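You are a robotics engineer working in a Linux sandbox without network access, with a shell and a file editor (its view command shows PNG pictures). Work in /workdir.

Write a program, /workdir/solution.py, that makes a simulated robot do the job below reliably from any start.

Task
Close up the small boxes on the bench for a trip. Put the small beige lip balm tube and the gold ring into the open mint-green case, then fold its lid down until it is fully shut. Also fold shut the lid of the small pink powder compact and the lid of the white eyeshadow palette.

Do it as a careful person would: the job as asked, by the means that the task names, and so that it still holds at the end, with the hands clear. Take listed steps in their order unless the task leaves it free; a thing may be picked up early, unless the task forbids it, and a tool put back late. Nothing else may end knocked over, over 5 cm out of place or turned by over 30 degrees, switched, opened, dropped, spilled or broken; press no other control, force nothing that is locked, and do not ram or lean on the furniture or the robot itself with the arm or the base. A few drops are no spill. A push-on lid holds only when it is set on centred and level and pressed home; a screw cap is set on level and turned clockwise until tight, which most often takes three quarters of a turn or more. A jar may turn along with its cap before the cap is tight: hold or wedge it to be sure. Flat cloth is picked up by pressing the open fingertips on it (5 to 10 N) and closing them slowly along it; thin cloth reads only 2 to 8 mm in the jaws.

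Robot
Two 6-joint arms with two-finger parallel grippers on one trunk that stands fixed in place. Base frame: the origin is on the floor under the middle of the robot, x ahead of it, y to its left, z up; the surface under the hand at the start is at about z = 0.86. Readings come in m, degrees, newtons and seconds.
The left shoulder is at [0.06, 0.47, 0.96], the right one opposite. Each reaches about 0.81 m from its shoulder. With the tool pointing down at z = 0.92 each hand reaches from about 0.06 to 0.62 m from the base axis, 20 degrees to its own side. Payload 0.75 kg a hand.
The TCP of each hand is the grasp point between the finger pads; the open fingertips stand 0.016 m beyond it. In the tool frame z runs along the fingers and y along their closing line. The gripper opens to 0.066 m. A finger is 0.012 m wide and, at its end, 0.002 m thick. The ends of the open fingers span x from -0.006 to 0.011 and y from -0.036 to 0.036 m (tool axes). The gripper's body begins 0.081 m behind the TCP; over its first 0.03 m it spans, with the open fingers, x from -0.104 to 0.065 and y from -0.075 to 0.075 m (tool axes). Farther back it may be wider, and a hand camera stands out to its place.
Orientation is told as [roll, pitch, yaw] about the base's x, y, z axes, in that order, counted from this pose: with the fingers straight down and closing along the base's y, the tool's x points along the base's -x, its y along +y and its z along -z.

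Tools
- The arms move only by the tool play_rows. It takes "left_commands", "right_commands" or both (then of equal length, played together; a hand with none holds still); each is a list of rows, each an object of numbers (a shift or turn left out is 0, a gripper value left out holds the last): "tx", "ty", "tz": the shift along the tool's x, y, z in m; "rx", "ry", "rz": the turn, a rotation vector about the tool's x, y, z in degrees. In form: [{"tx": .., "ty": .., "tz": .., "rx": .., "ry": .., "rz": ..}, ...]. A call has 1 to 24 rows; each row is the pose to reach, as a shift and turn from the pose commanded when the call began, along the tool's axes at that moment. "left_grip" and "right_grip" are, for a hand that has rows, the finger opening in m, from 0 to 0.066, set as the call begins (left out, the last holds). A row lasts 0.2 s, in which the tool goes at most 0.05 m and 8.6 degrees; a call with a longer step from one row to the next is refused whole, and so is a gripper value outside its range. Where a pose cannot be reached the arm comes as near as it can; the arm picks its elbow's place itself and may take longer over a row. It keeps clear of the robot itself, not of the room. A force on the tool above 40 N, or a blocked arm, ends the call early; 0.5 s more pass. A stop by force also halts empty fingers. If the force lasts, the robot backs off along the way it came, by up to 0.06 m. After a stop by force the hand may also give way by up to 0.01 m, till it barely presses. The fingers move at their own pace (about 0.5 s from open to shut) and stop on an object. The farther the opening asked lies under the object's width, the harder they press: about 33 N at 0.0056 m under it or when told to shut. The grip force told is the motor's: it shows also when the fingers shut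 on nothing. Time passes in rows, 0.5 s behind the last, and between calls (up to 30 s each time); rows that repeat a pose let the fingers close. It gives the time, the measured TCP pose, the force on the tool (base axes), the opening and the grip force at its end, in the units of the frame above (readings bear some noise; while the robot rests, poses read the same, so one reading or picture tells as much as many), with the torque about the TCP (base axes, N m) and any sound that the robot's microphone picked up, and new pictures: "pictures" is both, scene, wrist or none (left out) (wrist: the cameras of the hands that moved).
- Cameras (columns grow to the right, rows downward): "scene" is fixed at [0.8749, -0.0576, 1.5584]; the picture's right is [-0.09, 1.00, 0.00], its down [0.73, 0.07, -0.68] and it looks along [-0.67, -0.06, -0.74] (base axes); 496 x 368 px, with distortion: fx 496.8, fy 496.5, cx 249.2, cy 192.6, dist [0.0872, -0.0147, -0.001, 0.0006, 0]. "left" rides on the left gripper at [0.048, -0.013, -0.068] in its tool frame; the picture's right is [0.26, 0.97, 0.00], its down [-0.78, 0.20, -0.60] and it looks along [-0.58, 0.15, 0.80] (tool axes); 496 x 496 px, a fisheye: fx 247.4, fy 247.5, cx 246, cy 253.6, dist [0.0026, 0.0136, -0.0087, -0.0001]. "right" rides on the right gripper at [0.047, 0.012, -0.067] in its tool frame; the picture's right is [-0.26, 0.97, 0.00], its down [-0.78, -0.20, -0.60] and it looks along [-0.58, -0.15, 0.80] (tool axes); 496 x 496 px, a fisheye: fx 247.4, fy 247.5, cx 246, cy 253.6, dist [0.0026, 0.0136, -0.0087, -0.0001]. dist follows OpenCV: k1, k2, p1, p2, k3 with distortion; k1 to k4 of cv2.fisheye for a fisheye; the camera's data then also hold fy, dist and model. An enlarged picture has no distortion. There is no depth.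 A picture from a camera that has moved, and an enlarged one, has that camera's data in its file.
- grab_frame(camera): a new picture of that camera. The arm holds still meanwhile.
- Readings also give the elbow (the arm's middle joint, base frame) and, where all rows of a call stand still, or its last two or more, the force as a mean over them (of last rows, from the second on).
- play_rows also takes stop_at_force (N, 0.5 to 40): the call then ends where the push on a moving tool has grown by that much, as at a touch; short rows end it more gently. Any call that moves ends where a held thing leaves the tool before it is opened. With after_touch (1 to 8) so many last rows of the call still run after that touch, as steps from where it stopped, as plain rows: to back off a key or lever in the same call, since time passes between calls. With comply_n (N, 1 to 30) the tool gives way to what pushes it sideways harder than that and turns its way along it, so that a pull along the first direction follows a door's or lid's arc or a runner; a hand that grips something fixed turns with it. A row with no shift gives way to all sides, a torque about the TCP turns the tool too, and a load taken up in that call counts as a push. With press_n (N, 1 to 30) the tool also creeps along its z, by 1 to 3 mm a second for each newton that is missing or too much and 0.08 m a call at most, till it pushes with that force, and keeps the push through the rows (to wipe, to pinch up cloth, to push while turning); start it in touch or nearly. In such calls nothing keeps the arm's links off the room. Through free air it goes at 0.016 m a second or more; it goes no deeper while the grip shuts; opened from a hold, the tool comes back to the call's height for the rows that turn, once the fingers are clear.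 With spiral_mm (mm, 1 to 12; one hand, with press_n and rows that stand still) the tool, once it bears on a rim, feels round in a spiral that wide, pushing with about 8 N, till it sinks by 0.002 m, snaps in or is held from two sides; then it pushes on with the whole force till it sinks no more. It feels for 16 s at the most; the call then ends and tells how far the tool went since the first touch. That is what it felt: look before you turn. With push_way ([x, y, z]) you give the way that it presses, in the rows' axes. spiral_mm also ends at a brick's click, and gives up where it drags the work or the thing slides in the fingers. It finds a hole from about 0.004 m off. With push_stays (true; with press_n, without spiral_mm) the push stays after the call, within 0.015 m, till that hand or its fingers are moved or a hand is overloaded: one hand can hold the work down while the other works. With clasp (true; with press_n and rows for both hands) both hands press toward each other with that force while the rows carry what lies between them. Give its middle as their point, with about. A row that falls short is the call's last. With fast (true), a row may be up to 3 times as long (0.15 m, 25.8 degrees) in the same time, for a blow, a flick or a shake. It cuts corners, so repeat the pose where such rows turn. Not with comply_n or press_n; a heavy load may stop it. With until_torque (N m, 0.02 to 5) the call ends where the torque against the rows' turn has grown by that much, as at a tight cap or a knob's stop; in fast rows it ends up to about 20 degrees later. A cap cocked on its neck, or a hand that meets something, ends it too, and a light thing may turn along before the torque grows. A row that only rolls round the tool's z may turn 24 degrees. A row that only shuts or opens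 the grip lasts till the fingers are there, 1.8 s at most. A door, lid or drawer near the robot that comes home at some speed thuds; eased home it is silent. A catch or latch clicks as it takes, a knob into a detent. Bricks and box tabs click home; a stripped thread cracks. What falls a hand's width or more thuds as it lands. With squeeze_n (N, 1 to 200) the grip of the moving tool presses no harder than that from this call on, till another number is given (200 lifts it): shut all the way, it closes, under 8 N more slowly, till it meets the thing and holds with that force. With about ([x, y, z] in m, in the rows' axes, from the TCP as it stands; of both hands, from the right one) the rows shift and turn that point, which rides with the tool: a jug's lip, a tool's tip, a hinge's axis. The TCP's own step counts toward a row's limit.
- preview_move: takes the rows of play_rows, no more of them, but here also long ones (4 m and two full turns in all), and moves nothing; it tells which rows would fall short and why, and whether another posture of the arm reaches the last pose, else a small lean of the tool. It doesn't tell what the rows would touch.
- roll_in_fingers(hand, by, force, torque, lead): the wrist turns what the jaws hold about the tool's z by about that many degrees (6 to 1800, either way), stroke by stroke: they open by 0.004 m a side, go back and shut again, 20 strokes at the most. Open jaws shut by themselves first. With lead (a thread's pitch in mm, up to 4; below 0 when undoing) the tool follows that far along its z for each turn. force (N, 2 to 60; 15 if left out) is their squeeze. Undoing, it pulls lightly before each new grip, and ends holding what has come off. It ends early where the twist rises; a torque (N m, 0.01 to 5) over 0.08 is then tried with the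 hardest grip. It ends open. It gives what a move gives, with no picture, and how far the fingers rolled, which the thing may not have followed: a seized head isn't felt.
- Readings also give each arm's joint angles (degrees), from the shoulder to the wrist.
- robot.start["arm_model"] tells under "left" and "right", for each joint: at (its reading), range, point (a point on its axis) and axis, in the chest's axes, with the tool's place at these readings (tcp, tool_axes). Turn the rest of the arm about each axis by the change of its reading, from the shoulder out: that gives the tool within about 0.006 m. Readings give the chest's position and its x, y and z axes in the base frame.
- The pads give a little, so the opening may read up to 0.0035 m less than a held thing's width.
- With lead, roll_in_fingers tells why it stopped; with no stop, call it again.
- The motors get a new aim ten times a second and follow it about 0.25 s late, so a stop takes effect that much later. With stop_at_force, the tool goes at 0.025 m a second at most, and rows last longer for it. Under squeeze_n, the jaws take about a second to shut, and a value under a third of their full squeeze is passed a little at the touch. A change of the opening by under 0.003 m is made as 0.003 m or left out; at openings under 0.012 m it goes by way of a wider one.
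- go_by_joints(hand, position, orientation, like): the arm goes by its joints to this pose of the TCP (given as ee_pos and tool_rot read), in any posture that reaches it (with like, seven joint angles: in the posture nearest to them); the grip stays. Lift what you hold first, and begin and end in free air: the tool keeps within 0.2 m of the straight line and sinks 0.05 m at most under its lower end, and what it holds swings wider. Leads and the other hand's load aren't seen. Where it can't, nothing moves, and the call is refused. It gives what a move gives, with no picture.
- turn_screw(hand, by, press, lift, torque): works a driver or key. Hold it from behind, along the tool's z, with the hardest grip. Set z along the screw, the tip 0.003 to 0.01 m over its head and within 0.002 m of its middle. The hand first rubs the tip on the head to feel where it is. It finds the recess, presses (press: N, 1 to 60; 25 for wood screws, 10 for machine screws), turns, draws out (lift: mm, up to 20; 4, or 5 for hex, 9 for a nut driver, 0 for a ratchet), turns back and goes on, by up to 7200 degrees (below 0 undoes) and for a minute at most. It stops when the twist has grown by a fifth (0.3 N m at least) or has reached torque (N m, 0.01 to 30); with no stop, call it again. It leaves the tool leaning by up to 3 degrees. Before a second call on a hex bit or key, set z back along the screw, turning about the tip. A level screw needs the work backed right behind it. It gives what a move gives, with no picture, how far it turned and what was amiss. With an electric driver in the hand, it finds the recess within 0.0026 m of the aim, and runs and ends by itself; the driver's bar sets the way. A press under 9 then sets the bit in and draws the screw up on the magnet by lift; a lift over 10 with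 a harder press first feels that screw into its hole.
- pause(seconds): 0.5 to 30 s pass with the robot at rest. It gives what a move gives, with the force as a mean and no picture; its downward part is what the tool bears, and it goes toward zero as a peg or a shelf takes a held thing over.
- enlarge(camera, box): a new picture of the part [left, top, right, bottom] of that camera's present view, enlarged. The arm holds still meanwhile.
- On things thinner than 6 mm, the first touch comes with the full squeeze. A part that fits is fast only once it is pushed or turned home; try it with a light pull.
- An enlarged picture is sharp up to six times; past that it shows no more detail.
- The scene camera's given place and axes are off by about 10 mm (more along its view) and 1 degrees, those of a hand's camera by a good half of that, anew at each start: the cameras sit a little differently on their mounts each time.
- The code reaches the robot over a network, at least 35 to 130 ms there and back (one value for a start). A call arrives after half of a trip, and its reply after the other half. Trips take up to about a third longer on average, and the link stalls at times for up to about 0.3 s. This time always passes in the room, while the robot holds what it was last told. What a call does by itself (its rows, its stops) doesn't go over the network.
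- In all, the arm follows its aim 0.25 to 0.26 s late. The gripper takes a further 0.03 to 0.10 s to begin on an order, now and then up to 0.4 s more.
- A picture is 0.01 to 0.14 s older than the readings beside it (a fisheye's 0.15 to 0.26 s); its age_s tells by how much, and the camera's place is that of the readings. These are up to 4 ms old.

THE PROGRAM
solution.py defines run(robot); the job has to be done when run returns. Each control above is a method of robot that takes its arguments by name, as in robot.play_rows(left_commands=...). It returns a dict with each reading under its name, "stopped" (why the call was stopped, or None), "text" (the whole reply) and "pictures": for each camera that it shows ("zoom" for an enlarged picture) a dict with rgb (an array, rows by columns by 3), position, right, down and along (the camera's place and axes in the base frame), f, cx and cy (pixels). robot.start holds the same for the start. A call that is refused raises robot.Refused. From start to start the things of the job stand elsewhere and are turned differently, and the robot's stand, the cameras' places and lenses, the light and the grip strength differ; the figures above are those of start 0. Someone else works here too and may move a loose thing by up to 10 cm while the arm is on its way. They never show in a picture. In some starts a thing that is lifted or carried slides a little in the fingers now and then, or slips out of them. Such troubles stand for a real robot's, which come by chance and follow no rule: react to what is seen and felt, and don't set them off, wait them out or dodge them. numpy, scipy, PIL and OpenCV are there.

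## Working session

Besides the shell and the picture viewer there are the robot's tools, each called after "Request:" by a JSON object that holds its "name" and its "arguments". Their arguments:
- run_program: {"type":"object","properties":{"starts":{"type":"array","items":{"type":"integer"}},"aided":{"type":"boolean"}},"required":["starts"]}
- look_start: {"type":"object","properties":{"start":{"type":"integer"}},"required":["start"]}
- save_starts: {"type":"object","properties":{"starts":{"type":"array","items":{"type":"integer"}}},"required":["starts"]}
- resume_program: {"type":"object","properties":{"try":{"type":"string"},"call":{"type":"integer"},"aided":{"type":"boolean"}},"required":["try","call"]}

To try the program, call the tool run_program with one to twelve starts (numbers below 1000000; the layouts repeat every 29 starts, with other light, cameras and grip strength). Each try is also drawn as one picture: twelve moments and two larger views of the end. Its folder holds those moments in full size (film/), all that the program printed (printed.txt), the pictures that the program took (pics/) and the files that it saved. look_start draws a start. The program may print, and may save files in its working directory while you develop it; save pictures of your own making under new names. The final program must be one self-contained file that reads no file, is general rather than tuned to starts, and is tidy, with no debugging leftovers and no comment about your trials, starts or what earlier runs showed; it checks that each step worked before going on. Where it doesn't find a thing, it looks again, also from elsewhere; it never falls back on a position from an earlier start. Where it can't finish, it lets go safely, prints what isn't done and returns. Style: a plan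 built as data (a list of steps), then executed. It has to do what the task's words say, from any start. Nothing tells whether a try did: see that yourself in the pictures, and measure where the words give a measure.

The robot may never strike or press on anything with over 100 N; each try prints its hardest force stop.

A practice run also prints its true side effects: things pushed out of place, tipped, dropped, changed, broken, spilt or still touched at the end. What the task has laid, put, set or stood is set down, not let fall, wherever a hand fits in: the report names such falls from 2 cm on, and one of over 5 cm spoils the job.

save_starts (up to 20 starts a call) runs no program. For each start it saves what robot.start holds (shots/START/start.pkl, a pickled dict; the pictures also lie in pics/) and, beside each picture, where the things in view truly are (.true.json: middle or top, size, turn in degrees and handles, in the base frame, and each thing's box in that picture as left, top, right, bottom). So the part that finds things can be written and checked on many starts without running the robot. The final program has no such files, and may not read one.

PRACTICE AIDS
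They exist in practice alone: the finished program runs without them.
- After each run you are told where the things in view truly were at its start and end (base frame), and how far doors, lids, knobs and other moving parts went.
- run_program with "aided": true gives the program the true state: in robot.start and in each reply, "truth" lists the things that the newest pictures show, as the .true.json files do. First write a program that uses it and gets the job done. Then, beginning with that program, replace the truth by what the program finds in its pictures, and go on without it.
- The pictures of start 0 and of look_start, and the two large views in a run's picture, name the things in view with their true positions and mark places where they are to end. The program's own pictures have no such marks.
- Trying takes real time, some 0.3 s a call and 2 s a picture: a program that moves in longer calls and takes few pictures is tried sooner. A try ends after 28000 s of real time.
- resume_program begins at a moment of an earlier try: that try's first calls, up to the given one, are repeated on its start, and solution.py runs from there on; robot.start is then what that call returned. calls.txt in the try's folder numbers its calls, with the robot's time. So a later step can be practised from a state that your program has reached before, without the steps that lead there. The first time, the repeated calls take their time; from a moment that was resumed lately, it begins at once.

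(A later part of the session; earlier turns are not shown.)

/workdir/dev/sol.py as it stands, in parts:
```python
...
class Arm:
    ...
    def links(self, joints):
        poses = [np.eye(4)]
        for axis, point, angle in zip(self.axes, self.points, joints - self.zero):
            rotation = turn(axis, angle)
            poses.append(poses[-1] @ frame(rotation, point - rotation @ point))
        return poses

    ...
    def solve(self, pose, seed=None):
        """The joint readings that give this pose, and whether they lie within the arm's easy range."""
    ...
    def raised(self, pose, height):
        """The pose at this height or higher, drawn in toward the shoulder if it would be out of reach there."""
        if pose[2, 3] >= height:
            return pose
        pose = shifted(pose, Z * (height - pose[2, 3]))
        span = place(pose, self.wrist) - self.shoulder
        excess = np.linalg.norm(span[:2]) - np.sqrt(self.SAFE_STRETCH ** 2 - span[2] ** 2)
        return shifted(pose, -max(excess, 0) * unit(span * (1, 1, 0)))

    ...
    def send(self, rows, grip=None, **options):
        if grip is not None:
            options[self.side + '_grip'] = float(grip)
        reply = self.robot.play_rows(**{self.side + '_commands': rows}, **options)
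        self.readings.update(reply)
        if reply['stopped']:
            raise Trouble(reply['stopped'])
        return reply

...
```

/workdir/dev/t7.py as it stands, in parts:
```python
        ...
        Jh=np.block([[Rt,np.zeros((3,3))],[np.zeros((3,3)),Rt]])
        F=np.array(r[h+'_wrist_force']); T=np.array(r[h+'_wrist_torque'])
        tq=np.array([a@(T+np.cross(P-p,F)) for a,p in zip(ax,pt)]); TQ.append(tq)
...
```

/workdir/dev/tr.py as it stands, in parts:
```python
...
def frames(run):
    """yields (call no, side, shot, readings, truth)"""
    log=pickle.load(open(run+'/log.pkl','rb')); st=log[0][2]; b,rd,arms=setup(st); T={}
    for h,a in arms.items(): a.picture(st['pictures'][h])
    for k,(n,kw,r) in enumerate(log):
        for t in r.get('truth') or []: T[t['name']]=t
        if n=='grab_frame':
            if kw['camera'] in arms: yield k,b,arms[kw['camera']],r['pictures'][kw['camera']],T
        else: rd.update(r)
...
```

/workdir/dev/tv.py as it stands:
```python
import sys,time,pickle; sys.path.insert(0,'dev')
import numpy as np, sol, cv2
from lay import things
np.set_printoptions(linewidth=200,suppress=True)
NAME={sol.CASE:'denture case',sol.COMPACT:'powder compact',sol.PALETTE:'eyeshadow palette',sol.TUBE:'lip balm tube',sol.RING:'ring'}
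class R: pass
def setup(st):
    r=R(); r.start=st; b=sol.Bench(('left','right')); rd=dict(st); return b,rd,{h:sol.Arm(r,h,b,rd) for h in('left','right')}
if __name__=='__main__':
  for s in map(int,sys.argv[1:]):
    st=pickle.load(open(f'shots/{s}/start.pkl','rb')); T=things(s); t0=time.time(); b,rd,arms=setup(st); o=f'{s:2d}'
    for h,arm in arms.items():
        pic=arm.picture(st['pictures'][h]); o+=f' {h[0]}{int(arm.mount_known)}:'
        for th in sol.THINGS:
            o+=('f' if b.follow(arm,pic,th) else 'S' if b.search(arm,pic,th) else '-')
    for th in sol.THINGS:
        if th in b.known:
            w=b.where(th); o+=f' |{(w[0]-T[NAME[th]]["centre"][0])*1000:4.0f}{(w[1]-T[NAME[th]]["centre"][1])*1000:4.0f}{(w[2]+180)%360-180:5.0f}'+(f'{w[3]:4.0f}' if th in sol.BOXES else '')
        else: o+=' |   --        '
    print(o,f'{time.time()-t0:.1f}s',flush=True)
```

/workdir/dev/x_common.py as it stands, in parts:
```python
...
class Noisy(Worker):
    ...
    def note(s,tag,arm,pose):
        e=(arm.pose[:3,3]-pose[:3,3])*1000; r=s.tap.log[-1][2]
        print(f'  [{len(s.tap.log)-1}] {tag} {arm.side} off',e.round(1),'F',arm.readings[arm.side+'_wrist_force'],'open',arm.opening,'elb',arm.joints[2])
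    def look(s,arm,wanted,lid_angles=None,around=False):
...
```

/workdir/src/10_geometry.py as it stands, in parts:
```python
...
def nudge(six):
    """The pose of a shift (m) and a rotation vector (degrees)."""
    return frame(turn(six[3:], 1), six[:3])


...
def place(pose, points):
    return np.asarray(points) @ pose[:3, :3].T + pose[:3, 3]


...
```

View /workdir/dev/m.png

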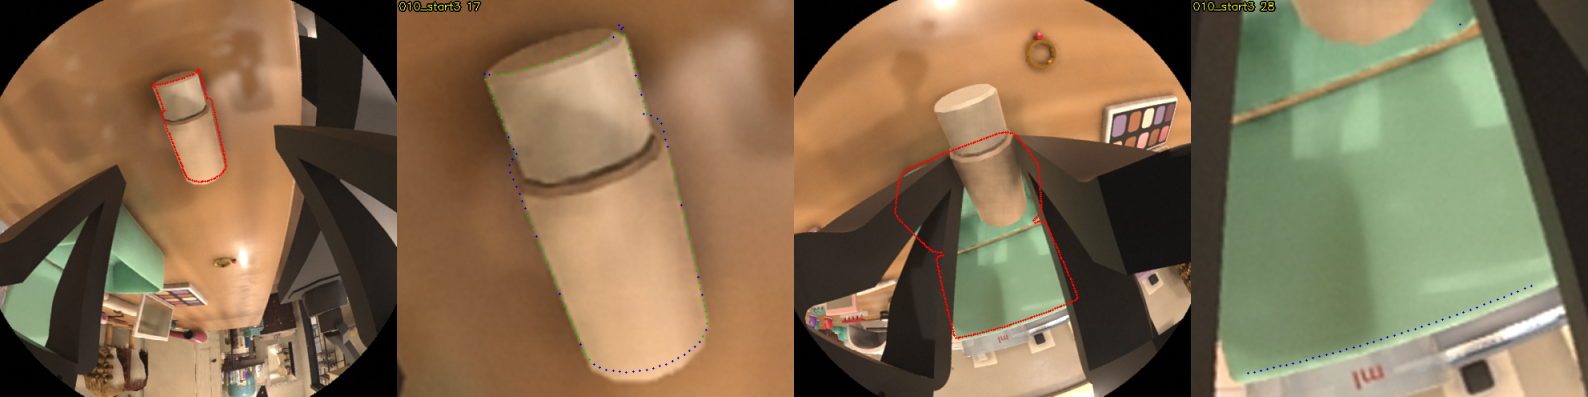

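```bash
cd /workdir && cat > dev/tf.py <<'EOF'
import sys; sys.path.insert(0,'dev')
from tr import *
def torque(a):
    j=a.joints; links=a.links(j); tcp=(links[-1]@a.tool)[:3,3]
    axes=np.array([l[:3,:3]@x for l,x in zip(links,a.axes)]); lev=tcp-[sol.place(l,p) for l,p in zip(links,a.points)]
    return np.cross(axes,lev)@a.readings[a.side+'_wrist_force']+axes@a.readings[a.side+'_wrist_torque']
ALL=[]
for run in sys.argv[1:]:
    log=pickle.load(open(run+'/log.pkl','rb')); st=log[0][2]; b,rd,arms=setup(st); cmd={h:a.read_pose for h,a in arms.items()}; D={h:[] for h in arms}
    for k,(n,kw,r) in enumerate(log):
        if n!='play_rows': continue
        h='left' if 'left_commands' in kw else 'right'; a=arms[h]; j0=a.joints; rd.update(r)
        if 'press_n' in kw or r['stopped'] or 'out of reach' in r['text']: cmd[h]=None
        if cmd[h] is None: continue
        row=kw[h+'_commands'][-1]; cmd[h]=cmd[h]@sol.nudge(np.array([row.get(x,0) for x in('tx','ty','tz','rx','ry','rz')]))
        q=a.solve(cmd[h],a.joints)[0]; q2=a.solve(a.read_pose,a.joints)[0]; D[h].append(np.r_[q-q2,torque(a),a.joints-j0])
    for h,d in D.items():
        d=np.array(d); 
        if len(d)<4: continue
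        ALL.append(d); lag,tq,mv=d[:,:6],d[:,6:12],d[:,12:]
        sl=[np.polyfit(tq[:,j],lag[:,j],1) for j in range(6)]
        print(run[5:],h[0],len(d),'deg/Nm',np.array([s[0] for s in sl]).round(2),'off',np.array([s[1] for s in sl]).round(2),'res',np.array([np.std(lag[:,j]-np.polyval(sl[j],tq[:,j])) for j in range(6)]).round(2),'fric',np.array([np.median(np.abs(tq[np.abs(mv[:,j])>1,j])) for j in range(6)]).round(2))
d=np.vstack(ALL); im=np.full((600,1200,3),255,np.uint8)
for j in range(6):
    x,y=d[:,6+j],d[:,j]; sx,sy=np.abs(x).max(),np.abs(y).max(); ox,oy=200+400*(j%3),150+300*(j//3)
    cv2.line(im,(ox-190,oy),(ox+190,oy),(180,180,180)); cv2.line(im,(ox,oy-140),(ox,oy+140),(180,180,180)); cv2.putText(im,f'j{j} tq {sx:.2f} lag {sy:.2f}',(ox-190,oy-130),0,.5,(0,0,0))
    for a,b_,m in zip(x,y,d[:,12+j]): cv2.circle(im,(int(ox+190*a/sx),int(oy-140*b_/sy)),2,(0,0,255) if m>0.5 else (255,0,0) if m<-0.5 else (0,160,0),-1)
cv2.imwrite('dev/m.png',im)
EOF
python3 dev/tf.py runs/007_start{0,3,5,7,11,16} runs/008_start3 runs/010_start3
```

```text
007_start0 l 18 deg/Nm [-0.16  0.27 -0.15 -0.78  0.01 -4.2 ] off [ 0.15  0.11  0.19 -0.18 -0.39  0.17] res [0.3  1.04 0.73 0.34 0.65 0.31] fric [0.53 1.61 4.31 0.3  3.4  0.01]
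007_start0 r 17 deg/Nm [ 0.03 -0.   -0.13  0.7   0.04 -6.51] off [ 0.04 -0.53 -0.19  0.01 -0.05  0.04] res [0.19 0.93 0.24 0.32 0.32 0.32] fric [0.32 1.57 4.28 0.28 2.73 0.03]
007_start3 l 18 deg/Nm [ 0.31  0.06 -0.14  0.22  0.01  1.07] off [ 0.21 -0.22 -0.05 -0.3  -0.05  0.07] res [0.27 0.89 0.33 0.25 0.33 0.34] fric [0.56 1.11 4.53 0.11 2.47 0.03]
007_start3 r 17 deg/Nm [-0.04  0.1  -0.16 -0.19  0.09 -0.6 ] off [ 0.07 -0.34 -0.1  -0.25  0.06  0.19] res [0.19 0.87 0.48 0.33 0.46 0.23] fric [0.5  1.92 4.5  0.19 2.5  0.03]
007_start5 l 18 deg/Nm [-0.04  0.32 -0.09 -0.91  0.    0.83] off [ 0.22 -0.56 -0.12 -0.17 -0.15  0.19] res [0.29 0.95 0.36 0.41 0.28 0.3 ] fric [0.72 1.66 5.86 0.26 4.11 0.02]
007_start5 r 17 deg/Nm [-0.06  0.01 -0.13  0.51  0.01  2.4 ] off [ 0.01 -0.49 -0.05  0.2  -0.24 -0.15] res [0.17 0.88 0.27 0.32 0.37 0.31] fric [0.46 1.19 4.42 0.18 2.72 0.03]
007_start7 l 18 deg/Nm [ 0.06 -0.03 -0.14  0.38  0.03  0.76] off [ 0.16  0.19 -0.24 -0.31  0.01  0.11] res [0.29 0.88 0.29 0.2  0.3  0.29] fric [0.3  1.36 3.74 0.2  1.35 0.02]
007_start7 r 17 deg/Nm [ 0.03  0.13 -0.09  0.08  0.01 -1.36] off [ 0.06 -0.62  0.17 -0.24 -0.26  0.16] res [0.21 0.77 0.45 0.33 0.5  0.29] fric [0.62 0.78 4.54 0.24 2.73 0.02]
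007_start11 l 18 deg/Nm [-0.01  0.06 -0.13 -0.26  0.04 -0.61] off [-0.16 -0.17 -0.08  0.12 -0.16 -0.22] res [0.18 0.91 0.23 0.27 0.32 0.26] fric [0.47 1.05 4.41 0.26 2.82 0.03]
007_start11 r 17 deg/Nm [ 0.07  0.08 -0.11  0.    0.   -2.2 ] off [ 0.14 -0.14 -0.03 -0.26 -0.13  0.16] res [0.23 0.99 0.6  0.41 0.53 0.37] fric [0.39 0.97 4.21 0.14 2.45 0.01]
007_start16 l 18 deg/Nm [ 0.04  0.01 -0.15 -0.   -0.   -1.39] off [-0.1  -0.15 -0.04  0.29 -0.11 -0.28] res [0.19 0.63 0.26 0.24 0.34 0.22] fric [0.26 1.61 4.43 0.21 2.38 0.02]
007_start16 r 17 deg/Nm [ 0.04  0.25 -0.14  0.65  0.05  2.72] off [ 0.08 -0.45 -0.26 -0.34 -0.07  0.07] res [0.38 0.85 0.42 0.43 0.4  0.44] fric [0.51 1.07 5.12 0.05 3.3  0.02]
008_start3 l 13 deg/Nm [ 0.15 -0.01 -0.05 -0.23 -0.04  1.22] off [ 0.44 -0.12 -0.22 -0.42  0.07  0.39] res [0.48 0.86 0.53 0.26 0.51 0.47] fric [0.67 1.02 4.76 0.25 2.42 0.04]
008_start3 r 10 deg/Nm [-0.05  0.1  -0.07 -0.61 -0.09 -0.27] off [ 0.05 -0.49  0.42 -0.14 -0.19  0.08] res [0.5  0.89 0.64 0.2  0.54 0.53] fric [0.2  0.95 4.51 0.2  3.07 0.04]
010_start3 r 14 deg/Nm [ 0.03 -0.18 -0.01 -0.64 -0.09 -1.21] off [-0.09 -0.1   0.36  0.06 -0.24 -0.1 ] res [0.11 0.78 0.7  0.25 0.48 0.25] fric [0.46 1.99 3.73 0.21 1.77 0.04]
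```

View /workdir/dev/m.png

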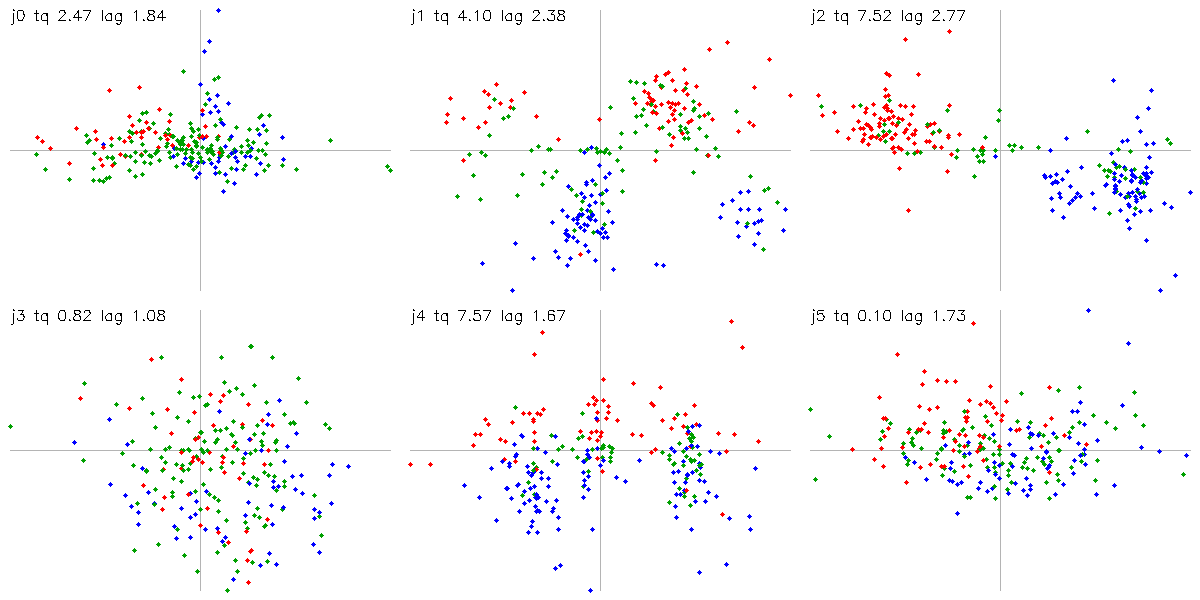

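```bash
cd /workdir; ls; ls src dev runs; wc -l src/*.py; cat src/10_geometry.py src/20_things.py
```

```text
dev
pics
runs
shots
solution.py
src
start0
dev:
D.pkl
V.pkl
__pycache__
a.png
b.png
build.py
fit0.py
geo.py
lay.py
m.png
m1.png
m2.png
mont.py
pics.py
poses.pkl
rig.py
rl.py
scene0.png
scene1.png
scene2.png
sol.py
t1.py
t10.py
t2.py
t3.py
t4.py
t5.py
t6.py
t7.py
t8.py
t9.py
tc.py
tf.py
th.py
th2.py
th3.py
tr.py
tref.py
tref2.py
tt.py
tt2.py
tv.py
x1.py
x2.py
x3.py
x_common.py

runs:
003_start1
004_start1
004_start29
005_start2
006_start2
007_start0
007_start11
007_start16
007_start18
007_start22
007_start3
007_start5
007_start7
008_start3
009_start3
010_start3

src:
10_geometry.py
20_things.py
30_vision.py
40_bench.py
50_arm.py
60_work.py
  129 src/10_geometry.py
  102 src/20_things.py
  201 src/30_vision.py
  166 src/40_bench.py
  192 src/50_arm.py
  272 src/60_work.py
 1062 total
from dataclasses import dataclass
from functools import lru_cache
from itertools import product

import cv2
import numpy as np
from scipy.ndimage import gaussian_filter1d, map_coordinates
from scipy.spatial.transform import Rotation

MM = 0.001
X, Y, Z = np.eye(3)


class Trouble(Exception):
    """A step cannot go on as it was planned."""


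# ---------------------------------------------------------------- geometry

def unit(vectors):
    return vectors / np.linalg.norm(vectors, axis=-1, keepdims=True)


def turn(axis, degrees):
    return cv2.Rodrigues(np.radians(degrees) * np.asarray(axis, float))[0]


def frame(rotation=np.eye(3), origin=(0, 0, 0)):
    pose = np.eye(4)
    pose[:3, :3], pose[:3, 3] = rotation, origin
    return pose


def nudge(six):
    """The pose of a shift (m) and a rotation vector (degrees)."""
    return frame(turn(six[3:], 1), six[:3])


def step_between(start, end):
    """Shift and rotation vector from one pose to another, in the first one's axes."""
    step = np.linalg.inv(start) @ end
    return np.r_[step[:3, 3], Rotation.from_matrix(step[:3, :3]).as_rotvec(degrees=True)]


def way_through(waypoints, pace):
    """Poses along straight lines from the first waypoint on, at most `pace` metres and 7.5 degrees apart."""
    poses = []
    for start, end in zip(waypoints, waypoints[1:]):
        step = step_between(start, end)
        count = int(max(np.linalg.norm(step[:3]) / pace, np.linalg.norm(step[3:]) / 7.5)) + 1
        poses += [start @ nudge(step * (k + 1) / count) for k in range(count)]
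    return poses


def place(pose, points):
    return np.asarray(points) @ pose[:3, :3].T + pose[:3, 3]


def shifted(pose, by):
    return frame(origin=by) @ pose


def attitude(heading, lean=0, side=0):
    """The tool's axes when it faces a heading and its fingers lean forward and to the left."""
    return turn(Z, heading) @ turn(X, side) @ turn(Y, -lean) * (-1, 1, -1)


def posed(rotation, point, at):
    """The pose, turned so, that puts one of its own points at a place."""
    return frame(rotation, at - rotation @ point)


def resting(pose, points, height):
    """The pose, raised or lowered until the lowest of its points is at this height."""
    return shifted(pose, Z * (height - place(pose, points)[:, 2].min()))


def plate(length, width, radius, height):
    """The rim of a level rectangle with rounded corners."""
    angles = np.concatenate([np.linspace(0, np.pi / 2, 5) + k * np.pi / 2 for k in range(4)])
    corners = np.repeat([(1, 1), (-1, 1), (-1, -1), (1, -1)], 5, axis=0)
    rim = corners * (length / 2 - radius, width / 2 - radius) + radius * np.c_[np.cos(angles), np.sin(angles)]
    return np.c_[rim, np.full(len(rim), height)]


def slab(length, width, radius, bottom, top, fillets):
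    """Points that span a block with rounded corners and filleted lower and upper edges."""
    layers = []
    for angle in np.linspace(0, np.pi / 2, 4):
        for fillet, level, inward in zip(fillets, (bottom, top), (1, -1)):
            inset = fillet * (1 - np.cos(angle))
            layers.append(plate(length - 2 * inset, width - 2 * inset, max(radius - inset, 0.01),
                                level + inward * fillet * (1 - np.sin(angle))))
    return np.vstack(layers)


def rod(width, depth, start, end, height):
    """Points that span a round or oval rod lying along x."""
    angles = np.linspace(0, 2 * np.pi, 20, endpoint=False)
    return np.array([(x, width / 2 * np.cos(angle), height + depth / 2 * np.sin(angle))
                     for x in (start, end) for angle in angles])


class Silhouette:
    """The outline of a convex solid as seen from an eye."""

    def __init__(self, points, eye):
        ahead = unit(unit(points - eye).mean(axis=0))
        across = unit(np.cross(ahead, np.eye(3)[np.abs(ahead).argmin()]))
        rays = (points - eye) @ np.c_[across, np.cross(ahead, across), ahead]
        flat = (1000 * rays[:, :2] / np.maximum(rays[:, 2:], 1e-4)).astype(np.float32)
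        self.eye = eye
        self.corners = points[cv2.convexHull(flat, returnPoints=False)[:, 0]]
        self.edges = np.roll(self.corners, -1, axis=0) - self.corners
        self.outward = unit(np.cross(self.edges, self.corners - eye) + 1e-15)

    def samples(self, spacing):
        """Points along the outline, `spacing` radians apart, and the outward direction at each."""
        rays = unit(self.corners - self.eye)
        spans = np.linalg.norm(np.roll(rays, -1, axis=0) - rays, axis=1)
        ends = np.r_[0, np.cumsum(spans)]
        along = np.arange(min(spacing, ends[-1]) / 2, ends[-1], spacing)
        edge = np.searchsorted(ends, along) - 1
        share = (along - ends[edge]) / spans[edge]
        return self.corners[edge] + self.edges[edge] * share[:, None], self.outward[edge]

    def covers(self, points):
        return ((points - self.eye) @ self.outward.T).max(axis=1) < 0


# ---------------------------------------------------------------- the things and their shapes

@dataclass
class Part:
    """A convex piece of a thing, and the colour cue by which it stands out from what is round it."""
    points: np.ndarray
    cue: str
    on_lid: bool = False
    solid: bool = True
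    radius: float = 0.0
    wall: float = np.inf
    shaded_end: int = 0

    def lit_edge(self, points, eye):
        """Outline points moved, on an end face that is in sight and in shade, to that face's upper rim."""
        end = (self.points[:, 0] * self.shaded_end).max()
        on_face = (points[:, 0] * self.shaded_end > end - 1e-6) & (eye[0] * self.shaded_end > end)
        across = 2 * self.points[:, 1:].mean(axis=0) - points[:, 1:]
        return np.where(on_face[:, None], np.c_[points[:, 0], across], points)

    def distance(self, points):
        """How far points are from it, taken as a block with rounded corners, or as that block's wall."""
        low, high = self.points.min(axis=0), self.points.max(axis=0)
        beyond = np.abs(points - (low + high) / 2) - (high - low) / 2
        corner = beyond[:, :2] + self.radius
        level = np.linalg.norm(np.maximum(corner, 0), axis=1) + np.minimum(corner.max(axis=1), 0) - self.radius
        return np.max([level, -level - self.wall, beyond[:, 2]], axis=0)


@dataclass(eq=False)
class Thing:
    """Its place is x, y, heading and the angle of its lid, if it has one; the hinge is on its +x side."""
    name: str
    size: np.ndarray
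    parts: list
    sign: str
    lid_top: float = 0.0
    grasps: tuple = ()

    @property
    def pivot(self):
        return self.size * (0.5, 0, 1)

    @property
    def points(self):
        return np.vstack([part.points for part in self.parts if part.solid and not part.on_lid])

    def frames(self, where, bench):
        """The poses of its body and of its lid."""
        body = frame(turn(Z, where[2]), (where[0], where[1], bench))
        return body, body @ frame(turn(Y, where[3]), self.pivot)


def make_box(name, size, radius, fillets, lid, cue, sign, inlays=(), wall=np.inf):
    """A box with a flat lid, from measures in mm."""
    length, width, height = size
    lid_length, lid_width, lid_bottom, lid_top = lid
    cover = slab(lid_length, lid_width, 2.3, lid_bottom, lid_top, (1.8, 1.8)) - (length / 2 + 2, 0, 0)
    parts = [Part(MM * slab(length, width, radius, 0, height, fillets), cue, radius=MM * radius, wall=MM * wall),
             Part(MM * cover, cue, on_lid=True)]
    parts += [Part(MM * plate(*shape, height), shade, solid=False) for shape, shade in inlays]
    return Thing(name, MM * np.array(size), parts, sign, MM * lid_top)


CASE = make_box('mint-green case', (75, 105, 40), 14, (7.7, 0.9), (77.2, 107, 0.8, 7.5), 'green', 'green', wall=3)
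COMPACT = make_box('pink powder compact', (62, 66, 10), 3.4, (3.5, 2.9), (63, 65.5, 0, 5.3), 'pink', 'pink',
                   [((53.5, 57.7, 0.1), 'dark'), ((41.6, 44.3, 4.6), 'light')])
PALETTE = make_box('white eyeshadow palette', (70, 125, 10), 4, (4.4, 1.7), (71.5, 124.3, 0, 5.3), 'pale', 'pale',
                   [((61.2, 116.5, 0.1), 'dark')])
TUBE = Thing('lip balm tube', MM * np.array((52, 23, 20)),
             [Part(MM * rod(22.8, 20, -26, 11, 10), 'beige', shaded_end=-1),
              Part(MM * rod(19.4, 19.4, 11, 26, 10), 'beige', shaded_end=1)], 'beige', grasps=(0, 180))
RING = Thing('gold ring', MM * np.array((26, 22, 6)),
             [Part(MM * slab(21.6, 21.6, 10.8, 1.3, 4.7, (1.2, 1.2)), 'gold'),
              Part(MM * plate(15.4, 15.4, 7.7, 3), 'not gold', solid=False),
              Part(MM * (slab(5, 5, 2.5, 0.5, 5.5, (2, 2)) + (12.8, 0, 0)), 'red')], 'gold',
             grasps=(0, 20, -20, 40, -40, 180, 160, -160, 140, -140))
BOXES = (CASE, COMPACT, PALETTE)
THINGS = BOXES + (TUBE, RING)

# The gripper, in tool axes and mm. A finger's sections are (z, x from, x to, y from, y to), with y counted
# outward from half the opening; the undersides of the body and the cameras are (z, x from, x to, half width).
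FINGER_SECTIONS = ((16, -1.25, 8.1, 0, 2.1), (-29, -16.8, 17.8, 4.1, 19.9), (-52, -29, 30, 6, 27),
                   (-74, -29, 30, 6, 27))
UNDERSIDES = ((-69, 38, 65, 30), (-74, -20, 20, 76), (-88, -40, 65, 25), (-97, -107, 65, 25))
TIP = MM * np.array((3.4, 0, 16))
WIDE_OPEN = 0.066


def finger(side, opening, sections=FINGER_SECTIONS[:3]):
    return np.array([(MM * x, side * (MM * y + opening / 2), MM * z)
                     for z, *spans in sections for x in spans[:2] for y in spans[2:]])


@lru_cache
def gripper(opening):
    """Points all over the gripper."""
    sections = [section for pair in zip(FINGER_SECTIONS, FINGER_SECTIONS[1:]) for section in np.linspace(*pair, 12)]
    body = [(x, y, z) for z, back, front, half in UNDERSIDES
            for x in np.linspace(back, front, (front - back) // 6) for y in np.linspace(-half, half, 7)]
    return np.vstack([finger(1, opening, sections), finger(-1, opening, sections), MM * np.array(body)])
```

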